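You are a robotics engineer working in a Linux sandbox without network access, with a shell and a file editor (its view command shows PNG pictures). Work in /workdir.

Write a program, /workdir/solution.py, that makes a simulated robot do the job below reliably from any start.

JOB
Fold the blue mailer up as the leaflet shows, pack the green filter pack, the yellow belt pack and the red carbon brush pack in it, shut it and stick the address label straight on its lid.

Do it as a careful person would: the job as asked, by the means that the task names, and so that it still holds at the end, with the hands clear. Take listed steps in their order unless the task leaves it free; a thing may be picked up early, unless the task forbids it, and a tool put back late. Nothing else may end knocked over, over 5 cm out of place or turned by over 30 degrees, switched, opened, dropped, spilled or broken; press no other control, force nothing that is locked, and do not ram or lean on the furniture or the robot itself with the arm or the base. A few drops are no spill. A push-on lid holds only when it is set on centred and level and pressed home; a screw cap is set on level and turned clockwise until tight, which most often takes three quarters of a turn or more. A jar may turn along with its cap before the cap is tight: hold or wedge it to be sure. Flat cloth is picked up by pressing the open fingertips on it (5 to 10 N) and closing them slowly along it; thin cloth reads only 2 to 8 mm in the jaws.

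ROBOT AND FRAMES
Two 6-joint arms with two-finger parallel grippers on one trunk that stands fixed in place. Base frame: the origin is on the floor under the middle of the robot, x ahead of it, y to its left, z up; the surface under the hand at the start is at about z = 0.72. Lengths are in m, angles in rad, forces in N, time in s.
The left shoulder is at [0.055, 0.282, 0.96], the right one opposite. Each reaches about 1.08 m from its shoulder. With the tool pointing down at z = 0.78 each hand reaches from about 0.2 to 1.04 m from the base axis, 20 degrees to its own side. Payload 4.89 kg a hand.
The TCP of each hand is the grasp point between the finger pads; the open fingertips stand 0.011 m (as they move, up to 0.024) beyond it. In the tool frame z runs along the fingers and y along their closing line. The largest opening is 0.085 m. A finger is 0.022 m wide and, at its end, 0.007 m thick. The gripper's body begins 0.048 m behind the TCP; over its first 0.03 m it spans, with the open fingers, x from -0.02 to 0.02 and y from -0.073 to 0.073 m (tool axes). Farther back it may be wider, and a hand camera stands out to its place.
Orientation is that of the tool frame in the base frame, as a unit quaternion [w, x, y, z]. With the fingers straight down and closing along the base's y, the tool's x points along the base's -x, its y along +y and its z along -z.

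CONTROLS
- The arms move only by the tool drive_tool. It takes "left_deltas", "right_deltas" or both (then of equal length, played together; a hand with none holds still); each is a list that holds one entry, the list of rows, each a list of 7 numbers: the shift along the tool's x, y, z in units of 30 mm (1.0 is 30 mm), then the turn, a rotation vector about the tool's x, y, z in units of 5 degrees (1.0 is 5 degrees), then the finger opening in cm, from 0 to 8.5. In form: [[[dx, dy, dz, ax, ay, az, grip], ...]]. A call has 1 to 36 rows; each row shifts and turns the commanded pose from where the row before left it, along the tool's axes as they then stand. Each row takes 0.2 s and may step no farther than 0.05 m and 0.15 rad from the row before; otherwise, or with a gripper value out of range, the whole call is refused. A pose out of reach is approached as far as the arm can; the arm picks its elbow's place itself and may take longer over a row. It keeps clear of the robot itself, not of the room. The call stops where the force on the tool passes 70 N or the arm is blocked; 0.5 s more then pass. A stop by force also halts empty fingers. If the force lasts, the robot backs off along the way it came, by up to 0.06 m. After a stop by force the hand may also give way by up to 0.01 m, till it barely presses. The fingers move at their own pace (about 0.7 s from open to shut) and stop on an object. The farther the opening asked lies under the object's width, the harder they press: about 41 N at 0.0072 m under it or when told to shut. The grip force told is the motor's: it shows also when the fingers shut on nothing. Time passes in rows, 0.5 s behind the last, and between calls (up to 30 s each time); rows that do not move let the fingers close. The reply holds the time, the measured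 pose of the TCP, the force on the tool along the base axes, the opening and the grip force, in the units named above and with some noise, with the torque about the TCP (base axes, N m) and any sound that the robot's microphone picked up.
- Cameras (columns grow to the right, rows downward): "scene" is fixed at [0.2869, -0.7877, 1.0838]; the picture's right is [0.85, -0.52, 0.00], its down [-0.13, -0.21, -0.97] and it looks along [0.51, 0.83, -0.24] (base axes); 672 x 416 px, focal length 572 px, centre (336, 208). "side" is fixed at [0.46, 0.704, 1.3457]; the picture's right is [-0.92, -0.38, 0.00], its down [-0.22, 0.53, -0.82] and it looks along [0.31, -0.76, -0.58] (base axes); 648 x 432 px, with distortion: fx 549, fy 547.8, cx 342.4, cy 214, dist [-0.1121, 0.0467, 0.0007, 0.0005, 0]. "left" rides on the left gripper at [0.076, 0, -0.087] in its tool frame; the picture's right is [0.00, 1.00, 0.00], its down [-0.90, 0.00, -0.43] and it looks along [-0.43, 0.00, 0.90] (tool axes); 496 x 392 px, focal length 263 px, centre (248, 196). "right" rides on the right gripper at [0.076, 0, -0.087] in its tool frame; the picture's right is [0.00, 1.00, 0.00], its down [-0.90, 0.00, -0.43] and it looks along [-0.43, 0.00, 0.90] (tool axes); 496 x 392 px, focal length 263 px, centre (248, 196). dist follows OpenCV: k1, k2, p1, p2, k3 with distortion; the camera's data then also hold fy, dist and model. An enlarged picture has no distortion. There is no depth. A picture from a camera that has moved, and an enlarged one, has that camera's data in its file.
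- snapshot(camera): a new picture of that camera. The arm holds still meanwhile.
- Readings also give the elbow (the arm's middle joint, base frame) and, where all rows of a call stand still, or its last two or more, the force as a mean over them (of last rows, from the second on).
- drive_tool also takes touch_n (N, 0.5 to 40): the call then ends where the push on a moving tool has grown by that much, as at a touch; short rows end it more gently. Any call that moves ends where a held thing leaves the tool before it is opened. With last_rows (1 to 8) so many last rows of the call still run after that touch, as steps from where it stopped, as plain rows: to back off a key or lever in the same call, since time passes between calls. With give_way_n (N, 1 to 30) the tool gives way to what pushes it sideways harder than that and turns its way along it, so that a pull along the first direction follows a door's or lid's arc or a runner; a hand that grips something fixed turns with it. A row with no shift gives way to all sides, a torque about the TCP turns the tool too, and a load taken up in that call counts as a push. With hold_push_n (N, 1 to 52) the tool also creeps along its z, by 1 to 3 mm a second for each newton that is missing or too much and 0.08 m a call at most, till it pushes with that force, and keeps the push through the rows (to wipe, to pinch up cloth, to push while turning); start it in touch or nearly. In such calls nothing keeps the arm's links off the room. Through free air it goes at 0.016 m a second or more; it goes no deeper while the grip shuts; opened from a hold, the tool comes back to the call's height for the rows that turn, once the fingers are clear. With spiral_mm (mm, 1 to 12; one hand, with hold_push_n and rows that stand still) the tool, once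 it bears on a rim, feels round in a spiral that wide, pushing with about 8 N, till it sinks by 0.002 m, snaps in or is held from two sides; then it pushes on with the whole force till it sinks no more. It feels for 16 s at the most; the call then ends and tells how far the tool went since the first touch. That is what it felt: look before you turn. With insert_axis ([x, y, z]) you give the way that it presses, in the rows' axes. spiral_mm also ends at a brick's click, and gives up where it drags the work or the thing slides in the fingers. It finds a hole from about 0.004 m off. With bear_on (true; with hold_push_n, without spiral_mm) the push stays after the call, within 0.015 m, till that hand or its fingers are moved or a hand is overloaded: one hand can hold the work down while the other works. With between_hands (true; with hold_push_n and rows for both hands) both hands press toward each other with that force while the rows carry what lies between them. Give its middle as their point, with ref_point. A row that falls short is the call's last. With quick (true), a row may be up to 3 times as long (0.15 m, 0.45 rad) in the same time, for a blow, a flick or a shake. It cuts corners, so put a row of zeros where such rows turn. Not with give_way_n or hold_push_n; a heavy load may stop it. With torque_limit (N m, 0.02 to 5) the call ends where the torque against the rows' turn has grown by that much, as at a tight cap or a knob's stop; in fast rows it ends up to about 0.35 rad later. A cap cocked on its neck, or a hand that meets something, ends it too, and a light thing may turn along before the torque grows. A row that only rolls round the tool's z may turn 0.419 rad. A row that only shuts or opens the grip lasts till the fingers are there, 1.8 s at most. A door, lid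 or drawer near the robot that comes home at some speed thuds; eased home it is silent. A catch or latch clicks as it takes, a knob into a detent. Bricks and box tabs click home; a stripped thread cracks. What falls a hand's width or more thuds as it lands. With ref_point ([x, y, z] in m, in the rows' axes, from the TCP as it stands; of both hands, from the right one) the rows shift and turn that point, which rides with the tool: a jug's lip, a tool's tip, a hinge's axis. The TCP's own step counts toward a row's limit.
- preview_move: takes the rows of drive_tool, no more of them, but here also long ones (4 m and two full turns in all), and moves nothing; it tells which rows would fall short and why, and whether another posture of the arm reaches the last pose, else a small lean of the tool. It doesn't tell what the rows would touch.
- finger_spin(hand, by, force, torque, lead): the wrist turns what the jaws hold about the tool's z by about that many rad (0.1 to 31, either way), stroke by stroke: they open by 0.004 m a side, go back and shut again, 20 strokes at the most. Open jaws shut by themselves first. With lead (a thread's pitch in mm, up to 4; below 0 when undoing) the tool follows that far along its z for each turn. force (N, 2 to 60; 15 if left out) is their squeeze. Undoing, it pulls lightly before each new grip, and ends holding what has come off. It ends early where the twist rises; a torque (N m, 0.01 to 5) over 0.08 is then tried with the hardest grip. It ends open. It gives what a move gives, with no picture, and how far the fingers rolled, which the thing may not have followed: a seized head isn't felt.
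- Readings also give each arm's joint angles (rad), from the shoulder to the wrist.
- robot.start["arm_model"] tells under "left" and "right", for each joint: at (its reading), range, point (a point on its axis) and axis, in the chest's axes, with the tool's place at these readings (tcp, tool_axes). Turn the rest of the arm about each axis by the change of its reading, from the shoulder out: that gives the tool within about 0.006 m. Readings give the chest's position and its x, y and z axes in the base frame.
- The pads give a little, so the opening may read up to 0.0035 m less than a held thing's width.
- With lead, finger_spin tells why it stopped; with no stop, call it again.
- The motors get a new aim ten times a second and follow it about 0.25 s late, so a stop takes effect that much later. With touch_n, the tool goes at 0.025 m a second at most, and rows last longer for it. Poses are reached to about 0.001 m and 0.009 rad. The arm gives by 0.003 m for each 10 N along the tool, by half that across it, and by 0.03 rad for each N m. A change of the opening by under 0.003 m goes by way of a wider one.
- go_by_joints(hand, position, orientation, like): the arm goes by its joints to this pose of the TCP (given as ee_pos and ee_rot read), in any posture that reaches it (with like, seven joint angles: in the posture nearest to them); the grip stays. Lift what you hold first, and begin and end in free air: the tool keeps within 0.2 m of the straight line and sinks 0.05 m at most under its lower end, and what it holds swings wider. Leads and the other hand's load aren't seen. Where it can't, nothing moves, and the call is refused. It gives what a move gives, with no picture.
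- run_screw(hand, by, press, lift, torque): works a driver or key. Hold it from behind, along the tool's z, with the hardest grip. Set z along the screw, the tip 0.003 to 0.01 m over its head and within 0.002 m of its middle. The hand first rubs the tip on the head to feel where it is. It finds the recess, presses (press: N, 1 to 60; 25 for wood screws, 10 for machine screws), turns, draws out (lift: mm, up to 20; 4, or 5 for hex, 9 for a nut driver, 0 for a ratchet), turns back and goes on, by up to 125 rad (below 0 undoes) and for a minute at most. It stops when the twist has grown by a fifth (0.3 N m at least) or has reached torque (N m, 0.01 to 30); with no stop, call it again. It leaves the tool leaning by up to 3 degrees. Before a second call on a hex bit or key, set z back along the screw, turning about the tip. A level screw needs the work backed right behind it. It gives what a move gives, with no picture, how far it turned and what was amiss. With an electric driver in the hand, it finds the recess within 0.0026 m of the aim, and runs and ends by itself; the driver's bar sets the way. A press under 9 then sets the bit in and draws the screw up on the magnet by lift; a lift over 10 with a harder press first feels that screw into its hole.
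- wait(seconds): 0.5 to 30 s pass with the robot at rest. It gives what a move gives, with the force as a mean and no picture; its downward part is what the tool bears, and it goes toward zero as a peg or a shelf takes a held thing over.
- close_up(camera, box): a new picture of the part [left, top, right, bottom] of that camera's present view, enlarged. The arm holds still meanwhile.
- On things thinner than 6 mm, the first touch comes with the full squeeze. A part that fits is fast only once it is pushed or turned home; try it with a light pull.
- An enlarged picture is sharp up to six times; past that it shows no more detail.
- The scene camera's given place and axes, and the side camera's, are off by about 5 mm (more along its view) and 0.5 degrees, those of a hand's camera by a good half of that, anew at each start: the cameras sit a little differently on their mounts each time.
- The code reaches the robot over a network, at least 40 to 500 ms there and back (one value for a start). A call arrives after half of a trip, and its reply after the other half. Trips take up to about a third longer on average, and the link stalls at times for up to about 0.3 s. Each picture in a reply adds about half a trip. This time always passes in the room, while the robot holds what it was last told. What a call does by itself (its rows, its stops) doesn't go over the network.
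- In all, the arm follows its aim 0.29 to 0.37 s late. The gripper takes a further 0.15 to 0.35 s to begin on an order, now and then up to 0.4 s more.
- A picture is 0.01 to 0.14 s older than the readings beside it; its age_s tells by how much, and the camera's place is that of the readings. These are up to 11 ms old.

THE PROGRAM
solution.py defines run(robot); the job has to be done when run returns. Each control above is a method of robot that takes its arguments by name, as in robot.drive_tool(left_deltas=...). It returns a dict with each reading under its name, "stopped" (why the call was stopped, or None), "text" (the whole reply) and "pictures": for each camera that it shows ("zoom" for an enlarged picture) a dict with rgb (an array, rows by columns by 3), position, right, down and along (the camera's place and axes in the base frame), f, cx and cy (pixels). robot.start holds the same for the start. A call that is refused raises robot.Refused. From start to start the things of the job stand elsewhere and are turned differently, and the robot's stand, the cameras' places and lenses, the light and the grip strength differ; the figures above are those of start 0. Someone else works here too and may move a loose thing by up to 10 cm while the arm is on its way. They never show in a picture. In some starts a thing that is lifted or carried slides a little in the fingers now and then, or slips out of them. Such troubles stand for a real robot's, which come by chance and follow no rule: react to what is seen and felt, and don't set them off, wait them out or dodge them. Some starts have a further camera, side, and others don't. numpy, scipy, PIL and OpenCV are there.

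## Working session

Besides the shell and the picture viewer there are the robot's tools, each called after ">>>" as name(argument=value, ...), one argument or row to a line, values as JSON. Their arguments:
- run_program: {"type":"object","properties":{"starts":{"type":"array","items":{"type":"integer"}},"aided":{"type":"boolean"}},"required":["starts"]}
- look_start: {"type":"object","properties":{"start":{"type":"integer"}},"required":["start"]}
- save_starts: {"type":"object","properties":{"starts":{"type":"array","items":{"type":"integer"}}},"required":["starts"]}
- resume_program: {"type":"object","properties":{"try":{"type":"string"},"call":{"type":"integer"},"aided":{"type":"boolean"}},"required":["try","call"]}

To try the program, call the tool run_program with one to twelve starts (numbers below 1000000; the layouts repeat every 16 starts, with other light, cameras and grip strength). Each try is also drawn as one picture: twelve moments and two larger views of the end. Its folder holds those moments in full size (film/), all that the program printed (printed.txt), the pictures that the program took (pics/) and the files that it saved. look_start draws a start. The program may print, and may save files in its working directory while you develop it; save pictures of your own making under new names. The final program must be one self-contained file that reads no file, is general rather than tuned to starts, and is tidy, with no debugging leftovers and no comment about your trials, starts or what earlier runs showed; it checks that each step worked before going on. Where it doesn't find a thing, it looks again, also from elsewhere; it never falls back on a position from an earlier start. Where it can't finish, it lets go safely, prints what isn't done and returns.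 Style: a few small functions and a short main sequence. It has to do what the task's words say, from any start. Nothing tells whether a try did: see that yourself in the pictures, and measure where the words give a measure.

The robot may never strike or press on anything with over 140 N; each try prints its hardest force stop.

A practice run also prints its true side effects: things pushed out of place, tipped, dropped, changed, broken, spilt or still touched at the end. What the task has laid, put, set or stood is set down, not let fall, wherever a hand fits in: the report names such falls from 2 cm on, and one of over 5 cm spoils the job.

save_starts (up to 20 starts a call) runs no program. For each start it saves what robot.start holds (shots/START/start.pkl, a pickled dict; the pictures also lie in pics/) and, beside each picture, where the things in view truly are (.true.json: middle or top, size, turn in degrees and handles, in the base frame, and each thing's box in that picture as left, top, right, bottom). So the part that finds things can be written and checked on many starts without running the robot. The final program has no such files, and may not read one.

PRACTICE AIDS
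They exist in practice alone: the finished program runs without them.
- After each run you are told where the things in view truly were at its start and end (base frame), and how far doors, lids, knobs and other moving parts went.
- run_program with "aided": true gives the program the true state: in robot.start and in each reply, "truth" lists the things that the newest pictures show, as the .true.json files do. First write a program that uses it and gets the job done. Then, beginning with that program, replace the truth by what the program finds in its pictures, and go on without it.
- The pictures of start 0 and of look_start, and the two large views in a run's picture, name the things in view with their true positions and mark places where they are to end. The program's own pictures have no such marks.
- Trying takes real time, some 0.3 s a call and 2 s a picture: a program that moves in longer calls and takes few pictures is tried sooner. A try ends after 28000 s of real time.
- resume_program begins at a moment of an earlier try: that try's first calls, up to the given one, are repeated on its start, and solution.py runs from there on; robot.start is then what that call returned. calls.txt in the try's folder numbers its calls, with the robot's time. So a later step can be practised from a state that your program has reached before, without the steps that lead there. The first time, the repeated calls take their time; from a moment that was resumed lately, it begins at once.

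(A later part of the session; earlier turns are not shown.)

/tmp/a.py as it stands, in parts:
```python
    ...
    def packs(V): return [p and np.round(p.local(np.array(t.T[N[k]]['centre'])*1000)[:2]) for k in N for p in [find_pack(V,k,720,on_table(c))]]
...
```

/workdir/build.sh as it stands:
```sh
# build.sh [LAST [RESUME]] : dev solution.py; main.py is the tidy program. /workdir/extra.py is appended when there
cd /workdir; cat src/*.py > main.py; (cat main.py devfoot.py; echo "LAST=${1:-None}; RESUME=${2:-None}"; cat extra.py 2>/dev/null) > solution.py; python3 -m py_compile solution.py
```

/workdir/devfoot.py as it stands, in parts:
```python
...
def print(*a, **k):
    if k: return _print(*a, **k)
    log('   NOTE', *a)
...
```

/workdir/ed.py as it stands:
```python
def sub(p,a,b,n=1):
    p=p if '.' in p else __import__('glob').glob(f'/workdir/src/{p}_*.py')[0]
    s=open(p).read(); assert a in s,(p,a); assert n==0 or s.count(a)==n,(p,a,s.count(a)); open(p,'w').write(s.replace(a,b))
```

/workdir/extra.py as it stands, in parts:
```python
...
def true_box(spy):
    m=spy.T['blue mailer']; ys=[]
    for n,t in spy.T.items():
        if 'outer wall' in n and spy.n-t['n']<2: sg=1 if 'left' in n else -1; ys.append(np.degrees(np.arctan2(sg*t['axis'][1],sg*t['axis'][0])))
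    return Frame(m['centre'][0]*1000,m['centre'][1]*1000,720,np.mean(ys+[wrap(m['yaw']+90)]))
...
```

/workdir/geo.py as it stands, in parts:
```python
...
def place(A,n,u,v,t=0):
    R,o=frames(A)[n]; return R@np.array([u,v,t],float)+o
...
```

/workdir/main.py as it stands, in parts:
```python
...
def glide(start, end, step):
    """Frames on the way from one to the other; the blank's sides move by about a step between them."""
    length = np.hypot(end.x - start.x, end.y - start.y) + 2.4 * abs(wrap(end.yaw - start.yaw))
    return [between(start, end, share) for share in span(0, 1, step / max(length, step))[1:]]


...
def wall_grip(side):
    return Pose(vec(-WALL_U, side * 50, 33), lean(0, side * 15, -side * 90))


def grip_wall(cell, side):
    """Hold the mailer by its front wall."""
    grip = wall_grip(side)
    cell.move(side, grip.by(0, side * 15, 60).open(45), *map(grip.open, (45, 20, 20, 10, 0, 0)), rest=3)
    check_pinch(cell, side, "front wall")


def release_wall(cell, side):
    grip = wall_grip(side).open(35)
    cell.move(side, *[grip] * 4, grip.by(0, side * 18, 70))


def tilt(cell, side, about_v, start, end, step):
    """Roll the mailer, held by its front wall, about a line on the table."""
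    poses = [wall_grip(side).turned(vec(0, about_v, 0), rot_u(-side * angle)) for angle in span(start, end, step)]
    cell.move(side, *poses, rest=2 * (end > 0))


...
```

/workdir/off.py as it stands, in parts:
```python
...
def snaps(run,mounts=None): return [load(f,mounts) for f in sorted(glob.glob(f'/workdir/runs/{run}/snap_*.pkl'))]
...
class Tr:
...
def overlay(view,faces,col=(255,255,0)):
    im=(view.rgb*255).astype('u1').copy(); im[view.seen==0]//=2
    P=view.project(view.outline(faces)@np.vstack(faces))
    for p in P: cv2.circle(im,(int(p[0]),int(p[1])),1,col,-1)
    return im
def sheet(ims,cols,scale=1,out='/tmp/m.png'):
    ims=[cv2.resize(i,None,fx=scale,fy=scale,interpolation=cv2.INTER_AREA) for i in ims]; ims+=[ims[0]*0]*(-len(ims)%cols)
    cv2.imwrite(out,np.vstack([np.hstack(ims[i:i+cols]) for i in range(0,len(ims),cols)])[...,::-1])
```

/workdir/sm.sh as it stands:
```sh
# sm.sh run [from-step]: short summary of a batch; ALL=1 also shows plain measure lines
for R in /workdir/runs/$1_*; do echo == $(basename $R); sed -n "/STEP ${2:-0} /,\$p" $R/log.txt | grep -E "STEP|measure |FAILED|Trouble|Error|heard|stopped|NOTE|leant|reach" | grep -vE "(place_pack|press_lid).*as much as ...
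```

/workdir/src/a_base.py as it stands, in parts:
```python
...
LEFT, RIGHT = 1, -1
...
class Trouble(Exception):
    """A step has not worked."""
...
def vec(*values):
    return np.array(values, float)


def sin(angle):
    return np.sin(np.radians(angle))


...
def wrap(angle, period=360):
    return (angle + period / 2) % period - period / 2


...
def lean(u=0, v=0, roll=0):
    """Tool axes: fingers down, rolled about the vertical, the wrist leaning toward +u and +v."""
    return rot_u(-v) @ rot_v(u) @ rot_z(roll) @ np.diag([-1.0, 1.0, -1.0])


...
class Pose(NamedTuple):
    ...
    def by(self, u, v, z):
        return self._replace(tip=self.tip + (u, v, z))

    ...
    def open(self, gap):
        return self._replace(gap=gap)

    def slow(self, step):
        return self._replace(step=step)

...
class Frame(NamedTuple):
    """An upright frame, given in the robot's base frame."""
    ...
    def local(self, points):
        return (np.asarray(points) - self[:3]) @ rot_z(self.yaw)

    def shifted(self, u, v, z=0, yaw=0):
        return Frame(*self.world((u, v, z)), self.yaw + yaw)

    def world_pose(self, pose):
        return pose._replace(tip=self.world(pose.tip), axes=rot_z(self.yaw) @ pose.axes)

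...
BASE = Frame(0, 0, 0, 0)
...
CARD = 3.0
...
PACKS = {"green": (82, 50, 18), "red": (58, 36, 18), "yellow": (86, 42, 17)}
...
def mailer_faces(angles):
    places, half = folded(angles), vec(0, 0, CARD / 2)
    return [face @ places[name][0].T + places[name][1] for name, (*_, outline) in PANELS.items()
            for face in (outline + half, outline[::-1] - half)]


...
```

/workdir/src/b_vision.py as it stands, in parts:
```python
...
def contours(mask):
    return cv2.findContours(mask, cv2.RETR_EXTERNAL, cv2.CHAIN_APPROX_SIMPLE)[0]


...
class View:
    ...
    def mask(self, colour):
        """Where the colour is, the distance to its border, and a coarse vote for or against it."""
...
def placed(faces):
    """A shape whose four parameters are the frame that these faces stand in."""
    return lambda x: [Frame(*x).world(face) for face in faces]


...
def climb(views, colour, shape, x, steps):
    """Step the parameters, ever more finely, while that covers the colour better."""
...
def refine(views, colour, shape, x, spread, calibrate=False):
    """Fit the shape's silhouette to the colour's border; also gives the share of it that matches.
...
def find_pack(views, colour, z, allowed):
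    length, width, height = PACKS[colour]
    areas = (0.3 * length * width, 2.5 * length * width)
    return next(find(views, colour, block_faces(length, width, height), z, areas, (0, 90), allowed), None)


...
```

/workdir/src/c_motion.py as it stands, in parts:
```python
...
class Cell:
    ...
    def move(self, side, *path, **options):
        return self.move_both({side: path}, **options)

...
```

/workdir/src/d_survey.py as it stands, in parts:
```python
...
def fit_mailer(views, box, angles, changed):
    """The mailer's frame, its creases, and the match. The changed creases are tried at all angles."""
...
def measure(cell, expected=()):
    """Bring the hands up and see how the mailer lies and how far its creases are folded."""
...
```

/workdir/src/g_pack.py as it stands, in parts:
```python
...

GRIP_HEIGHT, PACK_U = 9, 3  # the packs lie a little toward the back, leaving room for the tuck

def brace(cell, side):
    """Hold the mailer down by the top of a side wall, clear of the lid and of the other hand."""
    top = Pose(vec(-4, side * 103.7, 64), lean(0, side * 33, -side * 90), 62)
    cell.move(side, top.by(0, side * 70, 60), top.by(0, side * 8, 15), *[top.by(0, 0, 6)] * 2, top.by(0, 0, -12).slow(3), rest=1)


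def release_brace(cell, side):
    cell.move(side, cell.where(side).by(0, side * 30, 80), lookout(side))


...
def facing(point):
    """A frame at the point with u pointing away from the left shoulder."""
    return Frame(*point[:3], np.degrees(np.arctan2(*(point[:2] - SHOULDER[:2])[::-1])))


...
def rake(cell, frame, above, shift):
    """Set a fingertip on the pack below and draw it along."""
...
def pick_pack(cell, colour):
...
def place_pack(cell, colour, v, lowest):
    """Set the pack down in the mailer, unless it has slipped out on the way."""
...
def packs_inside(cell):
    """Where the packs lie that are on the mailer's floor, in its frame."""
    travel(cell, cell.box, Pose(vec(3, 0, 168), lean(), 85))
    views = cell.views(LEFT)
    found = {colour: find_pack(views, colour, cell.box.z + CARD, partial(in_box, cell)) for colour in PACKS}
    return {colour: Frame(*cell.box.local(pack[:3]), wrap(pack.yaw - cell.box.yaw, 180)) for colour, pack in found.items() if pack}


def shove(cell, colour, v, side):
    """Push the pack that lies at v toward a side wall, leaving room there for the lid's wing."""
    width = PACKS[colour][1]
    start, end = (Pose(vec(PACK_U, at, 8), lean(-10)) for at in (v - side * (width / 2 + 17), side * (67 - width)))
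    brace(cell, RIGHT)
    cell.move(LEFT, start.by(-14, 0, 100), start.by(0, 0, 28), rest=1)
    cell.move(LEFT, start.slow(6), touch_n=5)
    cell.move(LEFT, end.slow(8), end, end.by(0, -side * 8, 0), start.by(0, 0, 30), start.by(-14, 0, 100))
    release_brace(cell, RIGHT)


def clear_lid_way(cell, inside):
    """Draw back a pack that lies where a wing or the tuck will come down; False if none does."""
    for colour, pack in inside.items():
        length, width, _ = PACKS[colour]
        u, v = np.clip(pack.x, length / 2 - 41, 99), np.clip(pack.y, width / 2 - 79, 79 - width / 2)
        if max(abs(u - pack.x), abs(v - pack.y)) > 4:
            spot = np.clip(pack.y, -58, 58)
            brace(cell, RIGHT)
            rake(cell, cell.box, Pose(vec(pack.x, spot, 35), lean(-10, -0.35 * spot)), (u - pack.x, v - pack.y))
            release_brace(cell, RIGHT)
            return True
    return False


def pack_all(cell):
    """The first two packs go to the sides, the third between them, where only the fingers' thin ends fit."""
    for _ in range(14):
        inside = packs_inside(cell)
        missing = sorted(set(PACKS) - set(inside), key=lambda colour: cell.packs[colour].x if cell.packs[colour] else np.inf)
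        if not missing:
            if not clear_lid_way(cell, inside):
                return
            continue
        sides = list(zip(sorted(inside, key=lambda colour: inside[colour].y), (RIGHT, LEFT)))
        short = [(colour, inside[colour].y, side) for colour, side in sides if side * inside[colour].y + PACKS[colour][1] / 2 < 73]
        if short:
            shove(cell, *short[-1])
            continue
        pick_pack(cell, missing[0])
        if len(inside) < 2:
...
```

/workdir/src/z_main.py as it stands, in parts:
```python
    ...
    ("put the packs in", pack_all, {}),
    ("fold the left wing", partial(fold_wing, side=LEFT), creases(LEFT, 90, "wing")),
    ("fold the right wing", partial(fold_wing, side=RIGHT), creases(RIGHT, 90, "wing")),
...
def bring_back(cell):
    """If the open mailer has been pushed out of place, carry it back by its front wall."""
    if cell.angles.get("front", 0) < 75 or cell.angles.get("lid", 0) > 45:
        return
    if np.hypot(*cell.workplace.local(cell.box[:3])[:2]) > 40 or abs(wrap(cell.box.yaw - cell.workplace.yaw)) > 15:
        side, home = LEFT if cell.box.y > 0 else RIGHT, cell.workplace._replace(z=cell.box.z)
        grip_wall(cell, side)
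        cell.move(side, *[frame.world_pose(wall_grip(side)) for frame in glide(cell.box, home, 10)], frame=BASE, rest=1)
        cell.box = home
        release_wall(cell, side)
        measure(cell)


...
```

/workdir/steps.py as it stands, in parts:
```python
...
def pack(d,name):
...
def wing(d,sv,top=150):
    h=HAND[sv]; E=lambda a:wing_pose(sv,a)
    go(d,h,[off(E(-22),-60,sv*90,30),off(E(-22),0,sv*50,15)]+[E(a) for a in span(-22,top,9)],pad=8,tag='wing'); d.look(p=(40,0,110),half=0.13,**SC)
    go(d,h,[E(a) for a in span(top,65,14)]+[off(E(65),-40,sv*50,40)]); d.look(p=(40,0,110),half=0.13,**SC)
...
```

```bash
cd /workdir; ./sm.sh 076; for s in 41 43 31 29; do echo == $s; grep -E "^STEP|   measure |tuck_lid_in:|press_lid:" runs/076_start$s/log.txt | sed -n '/STEP 10/,/STEP 15/p' | sed -E 's/ t=[0-9]+//; s/ +/ /g; s/attempt>//; s/z 7[12][0-9.]+//; s/stopped in row.*//' | cut -c1-150 | head -21; done
```

```text
== 076_start29
S1  0.93 moved [15.1 8.1] -4.0 ERR [0.3 0.7] -0.0 | 
S1  0.91 moved [8.5 2.4] -2.4 ERR [0.1 0.9] -0.0 | 
S9 #202 t=477 pack_all>shove:1069 L[ 3.3 19.4 23. ] F[1.3 0.1 0.7] g0.0 stopped in row 5 (left hand): the force on the tool changed by as much as was asked; the commanded pose now li
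S9 #254 t=600 clear_lid_way>rake:1006 L[ 3.7 -58. 24.1] F[ 0.6 -0.5 1.1] g0.1 stopped in row 6 (left hand): the force on the tool changed by as much as was asked; the commanded pose now li
STEP 17 press the label down (call 342)
== 076_start31
S9 #197 t=459 pack_all>shove:1069 L[ 1.8 20.2 16.5] F[0.8 0.1 0.4] g0.0 stopped in row 5 (left hand): the force on the tool changed by as much as was asked; the commanded pose now li
S9 #213 t=497 pick_pack>rake:1006 L[229.4 389.6 23.3] F[-0.1 -0.2 1.3] g0.0 stopped in row 6 (left hand): the force on the tool changed by as much as was asked; the commanded pose now li
S9  0.89 moved [ 0.5 10.9] 3.8 ERR [-1.4 -0. ] 0.1 F=90/90 B=91/90 | 
S14  NOTE Trouble: the lid does not stay shut
S14  0.89 moved [-0.4 0.2] 0.1 ERR [-1.6 -0.4] 0.3 F=86/90 B=92/91 T=92/-99 L=77/77 | 
S14  NOTE Trouble: the lid does not stay shut
S14  0.86 moved [-0.8 -0.6] 0.1 ERR [-0.8 0.2] 0.2 F=85/90 B=89/91 T=85/-99 L=89/78 | 
S14  NOTE Trouble: the lid does not stay shut
S14  0.84 moved [-0.2 0.1] 0.1 ERR [-0.6 0. ] 0.2 F=86/90 B=88/91 T=90/-99 L=91/78 | 
S14 FAILED Traceback (most recent call last):
STEP 14 press the lid shut (call 314)
== 076_start41
S1  0.94 moved [12.6 2.6] -4.2 ERR [0.6 0.8] 0.1 | 
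S1  0.93 moved [10.4 0.9] -3.7 ERR [1.6 0.5] 0.4 | 
S9 #198 t=473 pack_all>shove:1069 L[ 3.3 25.9 16.2] F[-0. 0.1 1.9] g0.0 stopped in row 5 (left hand): the force on the tool changed by as much as was asked; the commanded pose now li
S9 #236 t=561 pick_pack>rake:1006 L[284.9 191.6 24.1] F[-0.3 -0.4 0.5] g0.0 stopped in row 6 (left hand): the force on the tool changed by as much as was asked; the commanded pose now li
S9  0.90 moved [ 2.4 10.4] 3.5 ERR [-0.1 1. ] 0.1 F=90/90 B=90/90 | 
S11  NOTE matches [np.float64(0.79), np.float64(0.79)]
S11  0.79 moved [-35.8 -0.5] -20.1 ERR [-0.1 0.9] 0.6 F=90/90 B=92/91 RWg=2/4 | L=4
S11  NOTE Trouble: the right wing crease stands at 2 degrees
S11  0.78 moved [0.1 0. ] 0.1 ERR [-0.2 0.9] 0.5 F=90/90 B=92/-99 RWg=1/4 | L=4
S14  NOTE Trouble: the lid does not stay shut
S14  0.88 moved [-0.6 -0.5] 0.1 ERR [-0.5 0.9] 0.3 F=85/90 B=92/91 T=92/-99 L=77/77 | 
S14  NOTE Trouble: the lid does not stay shut
S14  0.67 moved [1.3 0.5] -0.1 ERR [-2.8 -0.6] 0.0 F=85/90 B=92/91 T=92/-99 L=83/77 | 
S14  NOTE Trouble: the lid does not stay shut
S14  0.85 moved [-3.1 -1.4] 0.1 ERR [0.3 0.8] -0.0 F=85/90 B=89/91 T=90/-99 L=91/78 | 
S14 FAILED Traceback (most recent call last):
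STEP 14 press the lid shut (call 347)
== 076_start43
S1  0.91 moved [15.9 -4.2] -7.9 ERR [ 0.4 -0.3] 0.0 | 
S1  0.89 moved [10.8 -2.7] -4.9 ERR [ 0.8 -0.2] 0.0 | 
S9 #200 t=493 pack_all>place_pack:1049 L[ 5.4 -21. 15.4] F[-0.5 0.2 0.7] g50.1 the left forearm leant on something, up to 26 N
S9 #201 t=495 pack_all>place_pack:1052 L[ -4.9 -22. 98.1] F[ 0.7 0.8 -0.4] g55.0 the left forearm leant on something, up to 31 N hardest press of base, trunk or arm so far: 31 N
S9 #206 t=509 pack_all>shove:1069 L[ 4.7 19.2 22.9] F[-0.2 0.1 0.9] g0.0 hardest press of base, trunk or arm so far: 31 N stopped in row 4 (left hand): the force on the tool changed by as mu
S9 #207 t=512 pack_all>shove:1070 L[ -9.9 21.8 108.4] F[ 0.1 -0.1 -0.7] g0.0 the left forearm leant on something, up to 10 N hardest press of base, trunk or arm so far: 31 N
S9 #213 t=528 pack_all>shove:1069 L[ 2.4 2.8 12. ] F[ 1. -0.7 0.6] g0.1 the left forearm leant on something, up to 14 N hardest press of base, trunk or arm so far: 31 N
S9 #214 t=531 pack_all>shove:1070 L[-15.7 2.4 110. ] F[-1. -0.7 -1.2] g0.1 the left forearm leant on something, up to 36 N hardest press of base, trunk or arm so far: 36 N
S9 #235 t=578 pack_all>shove:1069 L[ 7.6 -17. 18.2] F[-0.9 -0.2 -0.2] g0.0 the left forearm leant on something, up to 30 N hardest press of base, trunk or arm so far: 36 N stopped in row 5 (
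S9 #236 t=581 pack_all>shove:1070 L[ -8.5 -12.6 105. ] F[ 0.3 -0.4 -0.1] g0.0 the left forearm leant on something, up to 16 N hardest press of base, trunk or arm so far: 36 N
S9 #242 t=598 pack_all>shove:1069 L[ 4.8 -0.7 18. ] F[-0.1 0.9 -0.5] g0.0 the left forearm leant on something, up to 32 N hardest press of base, trunk or arm so far: 36 N stopped in row 5 (l
S9 #243 t=601 pack_all>shove:1070 L[-10.6 3.2 107.2] F[ 0.6 -0.8 0. ] g0.0 the left forearm leant on something, up to 11 N hardest press of base, trunk or arm so far: 36 N
S9 #249 t=618 pack_all>shove:1069 L[ 3.9 4.5 11.1] F[0.5 0.5 0.5] g0.1 the left forearm leant on something, up to 29 N hardest press of base, trunk or arm so far: 36 N
S9 #250 t=621 pack_all>shove:1070 L[-12.3 6.4 104.1] F[ 0.3 -0.1 0. ] g0.1 the left forearm leant on something, up to 42 N hardest press of base, trunk or arm so far: 41 N
S9  0.86 moved [ 5.5 10.6] 1.5 ERR [-0.7 0.2] 0.1 F=89/90 B=90/89 | 
S11 #296 t=728 attempt>fold_wing:1125 L[ -2.1 104.3 60.4] F[ 0.3 4.5 19.2] g65.1 R[ 81.2 -169.2 135.8] F[ 0. 0.7 -0.8] g0.0 right OOR: row 7 (row 7: joint 3 at its end (1 is at the shoul har
S14  NOTE Trouble: the lid does not stay shut
S14  0.79 moved [ 0.3 -0.7] 0.1 ERR [-1.9 -0.1] 0.2 F=89/90 B=92/91 T=92/-99 L=77/77 | 
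S14  NOTE Trouble: the lid does not stay shut
S14  0.85 moved [-0.6 0.9] -0.1 ERR [-1.3 -0.9] 0.3 F=86/90 B=92/91 T=92/-99 L=77/78 | 
S14  NOTE Trouble: the lid does not stay shut
S14  0.84 moved [-0.4 -0.7] 0.1 ERR [-0.9 -0.2] 0.2 F=85/90 B=89/91 T=86/-99 L=88/78 | 
S14 FAILED Traceback (most recent call last):
STEP 14 press the lid shut (call 332)
== 41
STEP 10 fold the left wing (call 259)
 measure 0.90 moved [ 0.5 -0.7] -0.3  ERR [0.4 1.8] 0.4 F=90/90 B=90/91 LWg=87/91 | 
STEP 11 fold the right wing (call 271)
 measure 0.79 moved [-35.8 -0.5] -20.1  ERR [-0.1 0.9] 0.6 F=90/90 B=92/91 RWg=2/4 | L=4
 measure 0.78 moved [0.1 0. ] 0.1  ERR [-0.2 0.9] 0.5 F=90/90 B=92/-99 RWg=1/4 | L=4
 measure 0.81 moved [-0.1 -1.1] -0.4  ERR [0.5 0.4] 0.3 F=90/90 B=92/91 | L=4
 measure 0.82 moved [-0.2 -0.8] -0.3  ERR [-0.4 1.2] 0.3 F=90/90 B=92/91 RWg=92/96 | 
STEP 12 fold the tuck (call 321)
 measure 0.91 moved [ 1.9 -3.5] 0.8  ERR [-0.2 1.7] 0.1 F=90/90 B=84/84 T=76/75 L=0/-0 | 
STEP 13 tuck the lid in (call 334)
#336 tuck_lid_in:1185 L[ -2.3 106.2 60.4] F[-2.2 3.1 12.6] g63.3 R[-17.1 17.3 131.8] F[ 0.5 -0.3 3.1] g59.8
#337 tuck_lid_in:1186 L[ -2.2 106.1 60. ] F[-1.4 3.3 11.8] g63.3 R[-26.3 16.8 89.5] F[0.9 2.2 2.4] g39.3
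#338 tuck_lid_in:1187 L[ -2.2 106.1 59.9] F[-1.2 3.1 11.6] g63.3 R[-41.6 16.4 74.5] F[-0.7 2. 5.3] g48.9
#339 tuck_lid_in:1188 L[ -2.2 106.1 59.8] F[-1.9 4. 11.3] g63.3 R[-41.7 -67.3 168.5] F[ 0.3 -0.2 -0.2] g48.4
 measure 0.77 moved [-0.1 0.3] -1.0  ERR [-1.2 0.4] 0.5 F=90/90 B=92/91 T=92/-99 L=72/73 | 
STEP 14 press the lid shut (call 347)
#348 press_lid:1195 R[-32.1 1.6 96.3] F[ 0.6 -0.5 0.1] g0.0
#349 press_lid:1196 R[-31.1 0.8 82.2] F[-1.2 0.2 2.9] g0.0 
#350 press_lid:1197 R[-33.4 0.6 90. ] F[ 0.1 0.7 -0.2] g0.0
#351 press_lid:1198 R[-32.4 0.9 83.4] F[-0.4 0.6 0.8] g0.0 
#352 press_lid:1200 R[-32.3 -60.8 167.8] F[-0.3 -0.5 -0.1] g0.0
== 43
STEP 10 fold the left wing (call 282)
 measure 0.88 moved [ 1.5 -0.1] -0.3  ERR [-0.1 -0. ] 0.2 F=90/90 B=90/-99 LWg=87/89 | 
STEP 11 fold the right wing (call 294)
 measure 0.89 moved [ 0.1 -0.3] -0.2  ERR [-0.7 -0.6] 0.4 F=89/90 B=90/91 RWg=92/95 | 
STEP 12 fold the tuck (call 306)
 measure 0.89 moved [ 2.1 -1.6] 1.3  ERR [-1.2 -0.1] 0.3 F=90/90 B=85/86 T=77/75 L=-1/-1 | 
STEP 13 tuck the lid in (call 319)
#321 tuck_lid_in:1185 L[ -3.9 102.4 61.8] F[-0.1 1. 18.3] g64.6 R[-16.9 17.9 131.2] F[ 1.3 -0.6 2.9] g59.7 hardest press of base, trunk or arm so far:
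#322 tuck_lid_in:1186 L[ -4. 102.5 61.7] F[ 0.6 2.4 18.2] g64.6 R[-26.9 15. 87.4] F[-2.2 0.4 3.5] g40.0 hardest press of base, trunk or arm so far: 41
#323 tuck_lid_in:1187 L[ -4. 102.5 61.6] F[ 0.6 1.6 17.2] g64.6 R[-40.6 14.9 74.3] F[-0.2 0.8 4.1] g49.1 hardest press of base, trunk or arm so far: 4
#324 tuck_lid_in:1188 L[ -4. 102.5 61.5] F[ 0.4 1.2 17.6] g64.6 R[-41.4 -66. 170.3] F[ 0.3 -0.5 0.1] g48.8 hardest press of base, trunk or arm so far:
 measure 0.85 moved [-0.2 -0.2] -0.3  ERR [-1. 0.] 0.3 F=92/90 B=92/91 T=92/-99 L=71/72 | 
STEP 14 press the lid shut (call 332)
#333 press_lid:1195 R[-32.6 0.1 95.8] F[-0.1 -0.8 -1. ] g0.0 hardest press of base, trunk or arm so far: 41 N
#334 press_lid:1196 R[-31.7 -0.9 82.4] F[0. 1. 4.2] g0.0 hardest press of base, trunk or arm so far: 41 N 
#335 press_lid:1197 R[-32.9 0.5 90.7] F[ 0.4 0.3 -0.4] g0.0 hardest press of base, trunk or arm so far: 41 N
#336 press_lid:1198 R[-32.5 -0.3 84. ] F[0.1 0.1 0.6] g0.0 hardest press of base, trunk or arm so far: 41 N 
#337 press_lid:1200 R[-32.6 -58.4 165.5] F[-0.1 1.1 0.2] g0.0 hardest press of base, trunk or arm so far: 41 N
 measure 0.79 moved [ 0.3 -0.7] 0.1  ERR [-1.9 -0.1] 0.2 F=89/90 B=92/91 T=92/-99 L=77/77 | 
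#347 press_lid:1195 R[-32.9 -0.8 96.6] F[0.4 0.3 0. ] g0.0 hardest press of base, trunk or arm so far: 41 N
#348 press_lid:1196 R[-32.4 -1.1 82.2] F[0.6 1.2 3.6] g0.0 hardest press of base, trunk or arm so far: 41 N 
== 31
STEP 10 fold the left wing (call 264)
 measure 0.91 moved [ 0.4 -0. ] -0.6  ERR [-0.8 0. ] 0.0 F=90/90 B=90/91 LWg=90/92 | 
STEP 11 fold the right wing (call 276)
 measure 0.90 moved [ 0.1 -0.7] -0.2  ERR [-0.8 -0.3] 0.2 F=89/90 B=90/91 RWg=91/94 | 
STEP 12 fold the tuck (call 288)
 measure 0.87 moved [ 0.5 -1.1] 0.2  ERR [-1.2 -0.2] 0.0 F=90/90 B=83/84 LBE=81/89 T=77/75 L=1/0 | 
STEP 13 tuck the lid in (call 301)
#303 tuck_lid_in:1185 L[ -4. 104.2 61. ] F[-0.7 1.1 18.7] g63.7 R[-18. 14.8 130.3] F[1.7 0.8 2.4] g59.4
#304 tuck_lid_in:1186 L[ -4. 104.2 60.7] F[ 0.2 2. 18. ] g63.7 R[-27.9 14.1 87.5] F[0.1 1.4 2.3] g40.1
#305 tuck_lid_in:1187 L[ -4.1 104.2 60.7] F[-0.8 1.5 19. ] g63.7 R[-41.4 14.8 74.2] F[-1.1 -0. 7.1] g48.3
#306 tuck_lid_in:1188 L[ -4. 104.1 60.6] F[-0.2 0.5 18.6] g63.7 R[-39.8 -66. 172.4] F[ 0. 0. -0.1] g48.3
 measure 0.84 moved [0.9 0.1] -0.4  ERR [-2. -0.3] 0.4 F=89/90 B=92/91 T=92/-99 L=73/74 | 
STEP 14 press the lid shut (call 314)
#315 press_lid:1195 R[-30.8 1.1 94.9] F[-0.8 -0.1 0. ] g0.0
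#316 press_lid:1196 R[-30.6 0.4 82.5] F[ 0.2 -0.3 4.1] g0.0 
#317 press_lid:1197 R[-31.6 -0.3 89.6] F[-0.3 -0. -0.3] g0.0
#318 press_lid:1198 R[-32.1 -0.5 83.7] F[ 0.5 -0.2 -0.4] g0.0 
#319 press_lid:1200 R[-31.6 -60.4 165.3] F[ 0.3 -0.4 -0.3] g0.0
 measure 0.89 moved [-0.4 0.2] 0.1  ERR [-1.6 -0.4] 0.3 F=86/90 B=92/91 T=92/-99 L=77/77 | 
#329 press_lid:1195 R[-32.2 0.3 95.3] F[ 0.6 -0.7 -0.9] g0.1
#330 press_lid:1196 R[-30.6 1. 82.4] F[ 0.9 -0.6 2.3] g0.1 
== 29
STEP 10 fold the left wing (call 265)
 measure 0.92 moved [-0.7 -0.4] 0.2  ERR [-0.4 1.8] 0.1 F=90/90 B=90/91 LWg=92/95 | 
STEP 11 fold the right wing (call 277)
 measure 0.87 moved [-0.4 -0.7] -0.6  ERR [-0. 1.5] 0.3 F=90/90 B=90/91 RWg=92/94 | 
STEP 12 fold the tuck (call 289)
 measure 0.89 moved [ 2.5 -2. ] 1.3  ERR [-0.5 1.4] 0.1 F=90/90 B=83/84 T=76/74 L=2/1 | 
STEP 13 tuck the lid in (call 302)
#304 tuck_lid_in:1185 L[ -1.2 104.3 61.6] F[-2.8 4.8 19.8] g63.9 R[-17. 15.6 130.7] F[ 2.9 -1.8 0.4] g59.6
#305 tuck_lid_in:1186 L[ -1.3 104.3 61.4] F[-2.6 4.4 19.4] g63.9 R[-27.2 17.6 88.5] F[-0.7 1.4 2.7] g39.1
#306 tuck_lid_in:1187 L[ -1.2 104.2 61.4] F[-3.2 4.6 20.2] g63.9 R[-40.8 16.4 74.6] F[ 0.8 -0.3 3. ] g48.3
#307 tuck_lid_in:1188 L[ -1.2 104.2 61.3] F[-2.7 4. 21.1] g63.9 R[-41.2 -62.5 173.6] F[0.9 0.4 0.8] g47.9
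 measure 0.79 moved [0.6 0.3] -0.6  ERR [-1.1 0.1] -0.0 F=89/90 B=92/91 T=92/-99 L=73/74 | 
STEP 14 press the lid shut (call 315)
#316 press_lid:1195 R[-31.8 -2.5 93.1] F[-1.3 -0.3 0.1] g0.1
#317 press_lid:1196 R[-31.6 -1.3 62. ] F[-2.6 1.6 8.7] g0.1
#318 press_lid:1197 R[-30.7 -1.9 90.2] F[-0.1 -0.1 -0.2] g0.1
#319 press_lid:1198 R[-31.8 -1.2 63.4] F[0.1 0.2 0. ] g0.1 
#320 press_lid:1200 R[-30.9 -59.2 168.1] F[0.5 0.6 0.3] g0.1
 measure 0.88 moved [-0.8 -0.9] 0.1  ERR [-0.4 1. ] -0.1 F=89/89 B=90/91 T=90/-99 L=83/91 | 
STEP 15 peel the label (call 327)
```

```bash
cd /workdir
cat > t_track.py <<'E'
exec(open('/workdir/off.py').read())
ims=[]
for run in sys.argv[1:]:
  for d in snaps(run):
    if 'packs_inside' not in d['tag']: continue
    c=d['cell']; v=d['view'](); t0=time.time()
    shape=placed(mailer_faces(c.angles))
    x,m=refine([v],'blue',shape,climb([v],'blue',shape,c.box,(2,2,0,1))[1],(10,10,.1,5)); b=Frame(*x)
    T=Tr(d); tb=true_box(T); o=f"{run[4:]} {d['n']} m{m:.2f} moved {c.box.local(b[:3])[:2]} {b.yaw-c.box.yaw:.1f} ERR {b.local(tb[:3])[:2]} {tb.yaw-b.yaw:.1f} "
    c.box=b
    for col in PACKS:
        p=find_pack([v],col,b.z+CARD,partial(in_box,c)); t=[t for n,t in T.T.items() if n.startswith(col)]
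        if p and t: o+=f" {col[0]} {b.local(p[:3])[1]:.1f}/{tb.local(np.array(t[0]['centre'])*1000)[1]:.1f} {wrap(p.yaw-b.yaw,180):.0f}/{wrap(t[0]['yaw']-tb.yaw,180):.0f}"
    print(o); ims.append(overlay(v,shape(x)))
sheet(ims[:2]+ims[-2:],2,.5)
E
python3 t_track.py 076_start41 076_start31 074_start44
```

```text
start41 180 m0.69 moved [10.4  0.9] 0.2 ERR [-10.1   0.3] 0.2 
start41 195 m0.74 moved [11.3  0.6] 0.2 ERR [-11.    0.6] 0.2  g -17.8/-18.1 -0/0
start41 202 m0.61 moved [ 9.8 10.6] 5.9 ERR [-8.4  0.6] -2.3  g -55.0/-55.1 -4/-1
start41 209 m0.53 moved [12. 11.] 6.4 ERR [-9.6  0.5] -2.0  g -65.1/-65.1 -3/0
start41 224 m0.94 moved [2.6 9.4] 3.8 ERR [-0.1  1. ] 0.3  g -65.1/-65.1 0/0 y 15.3/14.0 -4/-4
start41 231 m0.64 moved [ 7.5 11.6] 4.5 ERR [-5.2  0.2] -0.9  g -65.1/-64.1 -1/-0 y 44.9/43.2 -5/-4
start41 252 m0.28 moved [20.  13.9] 7.8 ERR [-17.9  -0.1] -4.2  g -65.1/-64.1 -4/-0 r -8.4/-8.0 -8/-3 y 44.1/43.2 -8/-4
start31 179 m0.97 moved [-0.3 -0.7] 0.2 ERR [-0.9  0.2] -0.1 
start31 194 m0.59 moved [4.6 1. ] -0.9 ERR [-4.8 -1.3] 1.0  g -21.0/-19.6 -0/-1
start31 201 m0.97 moved [-0.6 10.9] 3.7 ERR [-0.5  0.9] 0.3  g -52.2/-52.7 1/1
start31 208 m0.97 moved [-0.2  9.2] 3.9 ERR [-0.6  0.6] 0.1  g -64.7/-64.7 -0/0
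start31 229 m0.52 moved [ 7.1 10.1] 5.5 ERR [-7.8  0.5] -1.5  g -65.2/-64.7 -2/0 y 16.1/15.5 -5/-4
start31 236 m0.94 moved [-0.  10.5] 3.8 ERR [-0.9  0.3] 0.1  g -64.6/-64.7 0/0 y 47.2/45.8 -7/-7
start31 257 m0.96 moved [ 0.1 10.3] 3.8 ERR [-1.   0.5] 0.2  g -64.7/-64.7 0/0 r -4.8/-5.0 -4/-4 y 47.5/45.8 -8/-7
start44 177 m0.75 moved [ 1.7 -5.5] 0.8 ERR [-2.5  5.6] -0.8 
start44 192 m0.77 moved [ 6.8 -2.2] 0.5 ERR [-7.7  2.3] -0.5  r -18.3/-20.0 -0/0
start44 197 m0.53 moved [  3.  -24.1] -2.3 ERR [-7.4  2.1] 2.3  r -40.5/-40.6 1/-1
start44 212 m0.51 moved [  2.6 -20.2] -2.5 ERR [-7.5  2.4] 2.3  r -40.2/-41.4 1/-1 y 45.8/43.4 3/0
start44 217 m0.54 moved [  0.3 -13. ] -2.1 ERR [-5.9  2.4] 1.9  r -40.7/-42.0 1/-1 y 71.3/68.4 2/0
start44 222 m0.61 moved [ -0.9 -19.6] -2.5 ERR [-6.1  2.4] 1.4  r -43.0/-44.1 1/0 y 70.9/68.5 2/0
start44 227 m0.56 moved [ -0.9 -11. ] -2.2 ERR [-5.7  2.5] 1.3  r -42.7/-44.1 1/-0 y 71.2/67.7 1/-0
start44 232 m0.67 moved [ -3.7 -16.7] -1.0 ERR [-5.6  1.5] 0.1  r -46.0/-45.5 0/-0 y 70.9/68.5 0/-0
start44 247 m0.53 moved [ -4.2 -16.8] -1.9 ERR [-5.2  1.6] 1.0  g 10.9/9.0 2/1 r -48.4/-48.3 1/1 y 71.0/68.5 1/-0
start44 273 m0.68 moved [ 8.4 -0.7] 0.2 ERR [-9.4  1. ] 0.4  g 18.0/16.7 2/2 r -52.7/-51.9 7/6 y 69.3/67.4 0/0
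start44 282 m0.95 moved [-0. -1.] 0.1 ERR [-0.2  0.7] 0.5  g 11.7/11.5 5/5 r -52.8/-52.0 7/6 y 67.8/66.7 0/0
start44 291 m0.95 moved [-0.3 -1. ] 0.4 ERR [0.2 0.7] 0.2  g 10.2/10.1 4/4 r -52.6/-52.0 7/7 y 67.0/65.9 0/0
start44 300 m0.55 moved [ 3.5 -3. ] 0.1 ERR [-3.7  2.7] 0.5  g 12.1/9.3 4/4 r -50.8/-52.0 6/6 y 66.7/63.7 1/0
start44 309 m0.78 moved [ 5.8 -1.2] 0.7 ERR [-7.3  0.8] -0.1  g 10.1/9.5 4/4 r -52.9/-51.9 6/7 y 63.0/61.7 0/0
```

View /tmp/m.png

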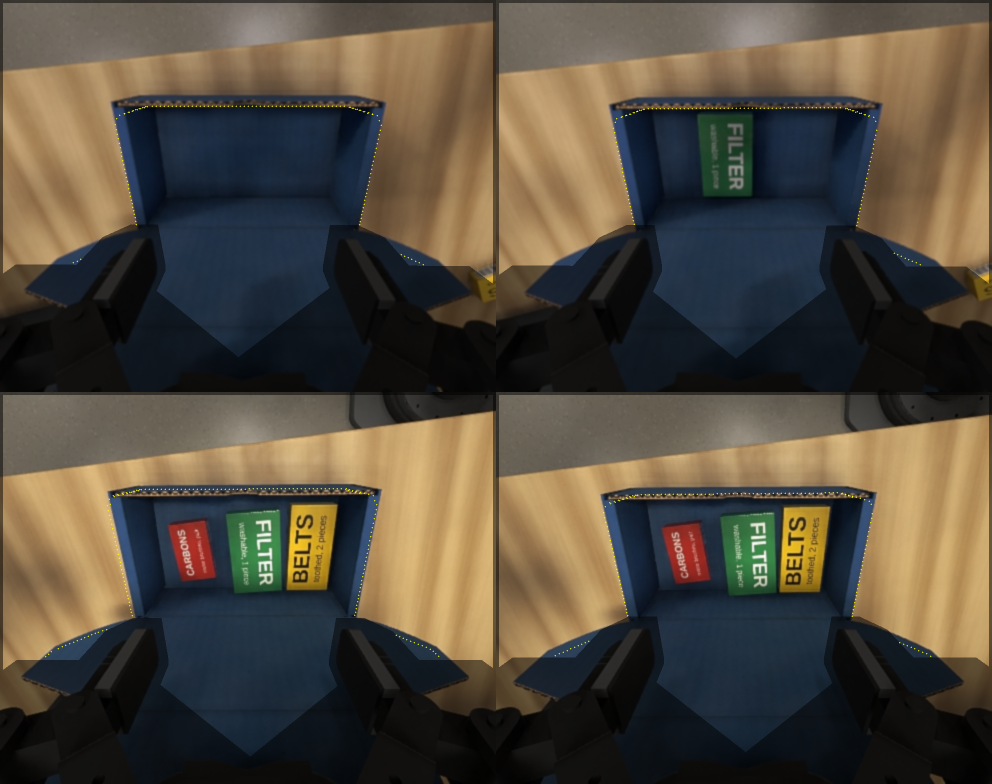

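```bash
cd /workdir && cat > t_track.py <<'E'
exec(open('/workdir/off.py').read())
R={}
for run in sys.argv[1:]:
  for d in snaps(run):
    if 'packs_inside' not in d['tag']: continue
    c=d['cell']; T=Tr(d); tb=true_box(T); shape=placed(mailer_faces(c.angles))
    for name in ('noclimb-u','big','bigclimb','fill'):
        v=d['view']()
        if name!='noclimb-u':
            m=v.mask('blue')[0]
            if name=='fill': m=m.copy(); cv2.drawContours(m,contours(m),-1,1,-1)
            else: m=cv2.morphologyEx(m,cv2.MORPH_CLOSE,cv2.getStructuringElement(cv2.MORPH_ELLIPSE,(19,19)))
            border=cv2.distanceTransform(1-m,cv2.DIST_L2,5)-cv2.distanceTransform(m,cv2.DIST_L2,5)
            v.maps['blue']=m,cv2.GaussianBlur(border,(0,0),1),cv2.blur((2.0*m-1)*v.seen,(6,6))[::6,::6]
        x0=climb([v],'blue',shape,c.box,(2*(name=='bigclimb'),2,0,1))[1]
        x,m=refine([v],'blue',shape,x0,(10,10,.1,5)); b=Frame(*x)
        R.setdefault(name,[]).append([*b.local(tb[:3])[:2],tb.yaw-b.yaw,m*10])
for k,r in R.items():
    r=np.array(r); print(k,len(r),'mean',r.mean(0),'max',abs(r).max(0),'bad',(abs(r[:,0])>3).sum(),'minmatch',r[:,3].min())
E
python3 t_track.py 076_start41 076_start31 074_start44 076_start43 076_start29 074_start40
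```

```text
noclimb-u 52 mean [-1.4  0.2  0.1  8.4] max [9.7 8.5 3.  9.9] bad 10 minmatch 3.854748603351955
big 52 mean [-0.8  0.4  0.   8.5] max [8.8 8.9 2.3 9.9] bad 6 minmatch 2.722222222222222
bigclimb 52 mean [-0.8  0.7 -0.   8.7] max [5.9 2.4 1.1 9.9] bad 8 minmatch 5.5
fill 52 mean [-1.4  0.2  0.1  8.4] max [9.6 8.5 3.  9.9] bad 10 minmatch 3.854748603351955
```

```bash
cd /workdir && cat > t_track.py <<'E'
exec(open('/workdir/off.py').read())
for run in sys.argv[1:]:
  S=snaps(run)
  for k,d in enumerate(S):
    if 'packs_inside' not in d['tag']: continue
    if k+2<len(S) and 'measure' in S[k+2]['tag'] and S[k+2]['camera']=='right': r=S[k+2]
    elif 'measure' in S[k-3]['tag'] and S[k-3]['camera']=='right' and 'measure' in S[k-1]['tag']: r=S[k-3]
    else: continue
    c=d['cell']; T=Tr(d); tb=true_box(T); V=[d['view'](),r['view']()]; t0=time.time()
    b,A,m=fit_mailer(V,c.box,c.angles,{})
    o=f"{run} {d['n']} m{m:.2f} moved {c.box.local(b[:3])[:2]} {b.yaw-c.box.yaw:.1f} ERR {b.local(tb[:3])[:2]} {tb.yaw-b.yaw:.1f} {time.time()-t0:.0f}s"
    c.box=b
    for col in PACKS:
        p=find_pack(V[:1],col,b.z+CARD,partial(in_box,c)); t=[t for n,t in T.T.items() if n.startswith(col)]
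        if p and t: o+=f" {col[0]} {b.local(p[:3])[:2]-tb.local(np.array(t[0]['centre'])*1000)[:2]}"
    print(o)
E
python3 t_track.py 076_start41 076_start31 074_start44 076_start43 076_start29 074_start40 074_start25 073_start26 069_start22 069_start23
```

```text
076_start41 180 m0.65 moved [11.9  2.4] 0.1 ERR [-11.6  -1.2] 0.3 2s
076_start41 252 m0.81 moved [ 5.5 13.9] 2.6 ERR [-3.3 -2.3] 0.9 1s g [-1.9 -3.6] r [ 0.5 -2.4] y [-3.3 -0.7]
076_start31 179 m0.97 moved [-0.1  0.2] 0.1 ERR [-1.  -0.6] -0.0 1s
076_start31 257 m0.96 moved [ 0.3 11.3] 3.8 ERR [-1.3 -0.5] 0.1 2s g [ 1.9 -1.1] r [ 3.8 -0.8] y [0.8 0.6]
074_start44 177 m0.59 moved [9.7 1.2] 0.2 ERR [-10.6  -1.1] -0.2 1s
074_start44 247 m0.50 moved [ -2.4 -20.2] -1.8 ERR [-7.   4.9] 0.9 1s g [-5.9  5.2] r [-5.5  3.3] y [-7.6  5.9]
074_start44 273 m0.70 moved [10.1  0.7] 0.1 ERR [-11.   -0.4] 0.5 1s g [-9.6 -0.1] r [-10.3  -2.2] y [-10.7   0.5]
074_start44 309 m0.78 moved [3.8 2.4] -0.2 ERR [-5.4 -2.9] 0.8 1s g [-4.2 -2.9] r [-3.9 -4.5] y [-5.1 -2.2]
076_start43 188 m0.67 moved [9.4 3. ] 0.1 ERR [-10.   -3.2] 0.4 2s
076_start43 275 m0.56 moved [16.8 13.7] 1.7 ERR [-12.2  -2.6] -0.1 2s g [-11.5  -2.7] r [-10.   -1.2] y [-10.1  -0.9]
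076_start29 178 m0.75 moved [10.4  3. ] -0.0 ERR [-10.7  -2.3] 0.5 1s
076_start29 258 m0.72 moved [10.3 12.5] 5.1 ERR [-11.5  -3.8] 0.3 1s g [-11.2  -5.7] r [-10.8  -3.4] y [-9. -5.]
074_start40 160 m0.71 moved [10.   0.1] 0.3 ERR [-10.3  -0.2] -0.3 1s
074_start40 221 m0.70 moved [11.   1.6] 0.2 ERR [-10.3  -1.8] -0.1 1s g [-8.6 -2.6] r [-8.5  0.3] y [-6.8 -1.1]
074_start25 181 m0.71 moved [10.1  2.3] -0.0 ERR [-10.1  -2.1] 0.0 1s
074_start25 274 m0.65 moved [9.4 2.8] -0.2 ERR [-9.5 -2.6] 0.2 1s g [-9.5 -3.6] r [-7.8 -3. ] y [-10.   -0.5]
073_start26 175 m0.72 moved [10.7  2.9] -0.1 ERR [-11.2  -1.5] -0.0 1s
073_start26 230 m0.73 moved [11.6  1.8] -0.1 ERR [-11.2  -0.4] -0.0 1s g [-10.   -2.2] r [-9.7  0.3] y [-8.5 -0.8]
069_start22 174 m0.74 moved [8.2 2.8] -0.1 ERR [-9.3 -3.3] -0.0 1s
069_start22 245 m0.67 moved [9.8 1.9] -0.0 ERR [-10.9  -2.4] -0.1 1s g [-10.4  -3. ] r [-6.8 -2.9] y [-9.1 -0.9]
069_start23 174 m0.78 moved [3.8 4. ] -0.7 ERR [-4.3 -3.9] 0.7 1s
069_start23 229 m0.91 moved [0.6 0.5] -0.0 ERR [-0.2 -0.3] 0.0 1s g [ 1.7 -0.8] r [0.8 0.6] y [ 1.6 -0.5]
```

```bash
cd /workdir && python3 - <<'E'
from ed import sub
sub('g','Pose(vec(-4, side * 103.7, 64), lean(0, side * 33, -side * 90), 62)','Pose(vec(-4, side * 104, 64), lean(0, side * 26, -side * 90), 62)')
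s=open('src/g_pack.py').read()
i=s.index('def shove')
s=s[:i]+'''def shove(cell, colour, v, side):
    """Push the pack that lies at v toward a side wall, leaving room there for the lid's wing."""
    width = PACKS[colour][1]
    start, end = (Pose(vec(PACK_U, at, 8), lean(-10)) for at in (v - side * (width / 2 + 17), side * (PACK_EDGE - width - 13)))
    brace(cell, RIGHT)
    cell.move(LEFT, start.by(-14, 0, 100), start.by(0, 0, 28), rest=1)
    if cell.move(LEFT, start.slow(6), touch_n=5):
        cell.move(LEFT, end.slow(8), end, end.by(0, -side * 8, 0))
    cell.move(LEFT, start.by(0, 0, 30), start.by(-14, 0, 100))
    release_brace(cell, RIGHT)
    measure(cell)


def turn_tray(cell):
    """Turn the tray toward the left arm if its wrist would come down on the lid."""
    excess = cell.box.yaw - facing(cell.box).yaw - 45
    if excess > 8:
        cell.workplace = cell.box.shifted(0.7 * excess, 0, 0, -excess)
        carry(cell, cell.workplace)


def pack_all(cell):
    """The first two packs go to the sides, the third between them, where only the fingers' thin ends fit."""
    turn_tray(cell)
    for _ in range(14):
        inside = packs_inside(cell)
        missing = sorted(set(PACKS) - set(inside), key=lambda colour: cell.packs[colour].x if cell.packs[colour] else np.inf)
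        if not missing:
            return
        sides = list(zip(sorted(inside, key=lambda colour: inside[colour].y), (RIGHT, LEFT)))
        short = [(colour, inside[colour].y, side) for colour, side in sides
                 if side * inside[colour].y + PACKS[colour][1] / 2 < PACK_EDGE - 6]
        if short:
            shove(cell, *short[-1])
            continue
        pick_pack(cell, missing[0])
        if len(inside) < 2:
            place_pack(cell, missing[0], (-20, 24)[len(inside)], 8)
        else:
            place_pack(cell, missing[0], np.mean([inside[colour].y - side * PACKS[colour][1] / 2 for colour, side in sides]), 16.5)
    raise Trouble("the packs are not all in the mailer")


def way_out_of_lid(colour, pack):
    """The shift that takes a pack from where a wing or the tuck will come down."""
    length, width, _ = PACKS[colour]
    farthest = PACK_EDGE - width / 2 - 25 * abs(sin(pack.yaw))
    return vec(max(length / 2 - 42 - pack.x, 0), np.clip(pack.y, -farthest, farthest) - pack.y)


def clear_lid_way(cell):
    for _ in range(6):
        inside = packs_inside(cell)
        if len(inside) < len(PACKS):
            pack_all(cell)
            continue
        colour = max(inside, key=lambda colour: abs(way_out_of_lid(colour, inside[colour])).max())
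        shift, spot = way_out_of_lid(colour, inside[colour]), np.clip(inside[colour].y, -58, 58)
        if abs(shift).max() < 3:
            return
        brace(cell, RIGHT)
        rake(cell, cell.box, Pose(vec(inside[colour].x, spot, 35), lean(-10, -0.35 * spot)), 1.3 * shift)
        release_brace(cell, RIGHT)
        measure(cell)
    raise Trouble("a pack lies in the lid's way")
'''
open('src/g_pack.py','w').write(s)
sub('g','GRIP_HEIGHT, PACK_U = 9, 3  # the packs lie a little toward the back, leaving room for the tuck','GRIP_HEIGHT = 9\nPACK_U, PACK_EDGE = 3, 77  # the packs keep away from the front and the sides, leaving room for the tuck and the wings')
sub('z','''        side, home = LEFT if cell.box.y > 0 else RIGHT, cell.workplace._replace(z=cell.box.z)
        grip_wall(cell, side)
        cell.move(side, *[frame.world_pose(wall_grip(side)) for frame in glide(cell.box, home, 10)], frame=BASE, rest=1)
        cell.box = home
        release_wall(cell, side)
        measure(cell)
''','''        carry(cell, cell.workplace)
''')
sub('z','If the open mailer has been pushed out of place, carry it back by its front wall.','Carry the open mailer back if it has been pushed out of place.')
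sub('f','''def tilt(cell,''','''def carry(cell, goal):
    """Slide the mailer over the table by its front wall."""
    side, goal = LEFT if cell.box.y > 0 else RIGHT, goal._replace(z=cell.box.z)
    grip_wall(cell, side)
    cell.move(side, *[frame.world_pose(wall_grip(side)) for frame in glide(cell.box, goal, 10)], frame=BASE, rest=1)
    cell.box = goal
    release_wall(cell, side)
    measure(cell)


def tilt(cell,''')
sub('z','''    ("fold the left wing",''','''    ("make room for the lid", clear_lid_way, None),
    ("fold the left wing",''')
E
./build.sh; sed -n '/STEP 9 /,/STEP 10 /p' runs/076_start29/log.txt | sed -E 's/ t=[0-9]+//; s/ +/ /g' | grep -E "brace|shove|rake" | cut -c1-140 | head -30
```

```text
#200 shove>brace:957 R[ -3.1 -104.5 51. ] F[-0. 0.5 -0.2] g62.0
#201 pack_all>shove:1068 L[ 3.7 20.9 37.4] F[-1. 0.1 0.1] g0.0
#202 pack_all>shove:1069 L[ 3.3 19.4 23. ] F[1.3 0.1 0.7] g0.0 stopped in row 5 (left hand): the force on the tool changed by as much as was
#203 pack_all>shove:1070 L[-12.1 22.9 108.3] F[ 0.3 -0.3 0.5] g0.0
#204 shove>release_brace:961 R[ -40.1 -184.8 254.7] F[ 0.3 -0.7 -0.6] g84.9
#207 shove>brace:957 R[ -2.4 -104.7 51.7] F[1.2 0.2 0.4] g61.9
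#208 pack_all>shove:1068 L[ 0.6 25.1 35.4] F[ 0.3 -0.3 1.9] g0.1
#209 pack_all>shove:1069 L[ 0.4 26. 11.4] F[ 1.2 0.5 -1.2] g0.1
#210 pack_all>shove:1070 L[-14.1 26.5 109.1] F[-0.2 -0.6 -0.2] g0.1
#211 shove>release_brace:961 R[ -40.3 -185.8 255. ] F[-0.7 -0.1 0.1] g84.8
#229 shove>brace:957 R[ -3.9 -106.4 51.6] F[-0.9 -0.7 0.1] g61.9
#230 pack_all>shove:1068 L[ 4.8 -6.6 35.6] F[ 0.1 -0.1 0.5] g0.0
#231 pack_all>shove:1069 L[ 5.4 -8.9 8.7] F[ 0.5 -0.3 -0.7] g0.0
#232 pack_all>shove:1070 L[ -9.4 -9. 105.9] F[0.6 0.1 0.3] g0.0
#233 shove>release_brace:961 R[ -40.4 -185.2 257.1] F[-0.3 1.1 -0.3] g84.7
#251 clear_lid_way>brace:957 R[ -2.5 -106.2 51.9] F[0.1 0.3 0. ] g62.0
#252 rake>travel:983 L[ 2.3 -55.3 106.2] F[-0.9 -0.5 0.4] g0.1
#253 clear_lid_way>rake:1005 L[ 3.9 -58. 33.5] F[-0.6 -0. 1.3] g0.1
#254 clear_lid_way>rake:1006 L[ 3.7 -58. 24.1] F[ 0.6 -0.5 1.1] g0.1 stopped in row 6 (left hand): the force on the tool changed by as much 
#255 clear_lid_way>rake:1008 L[ 4.2 -49.2 98.5] F[-0.7 0.6 0.5] g0.1
#256 clear_lid_way>release_brace:961 R[ -39.3 -186.6 256.5] F[0.3 0.2 0.1] g84.6
```

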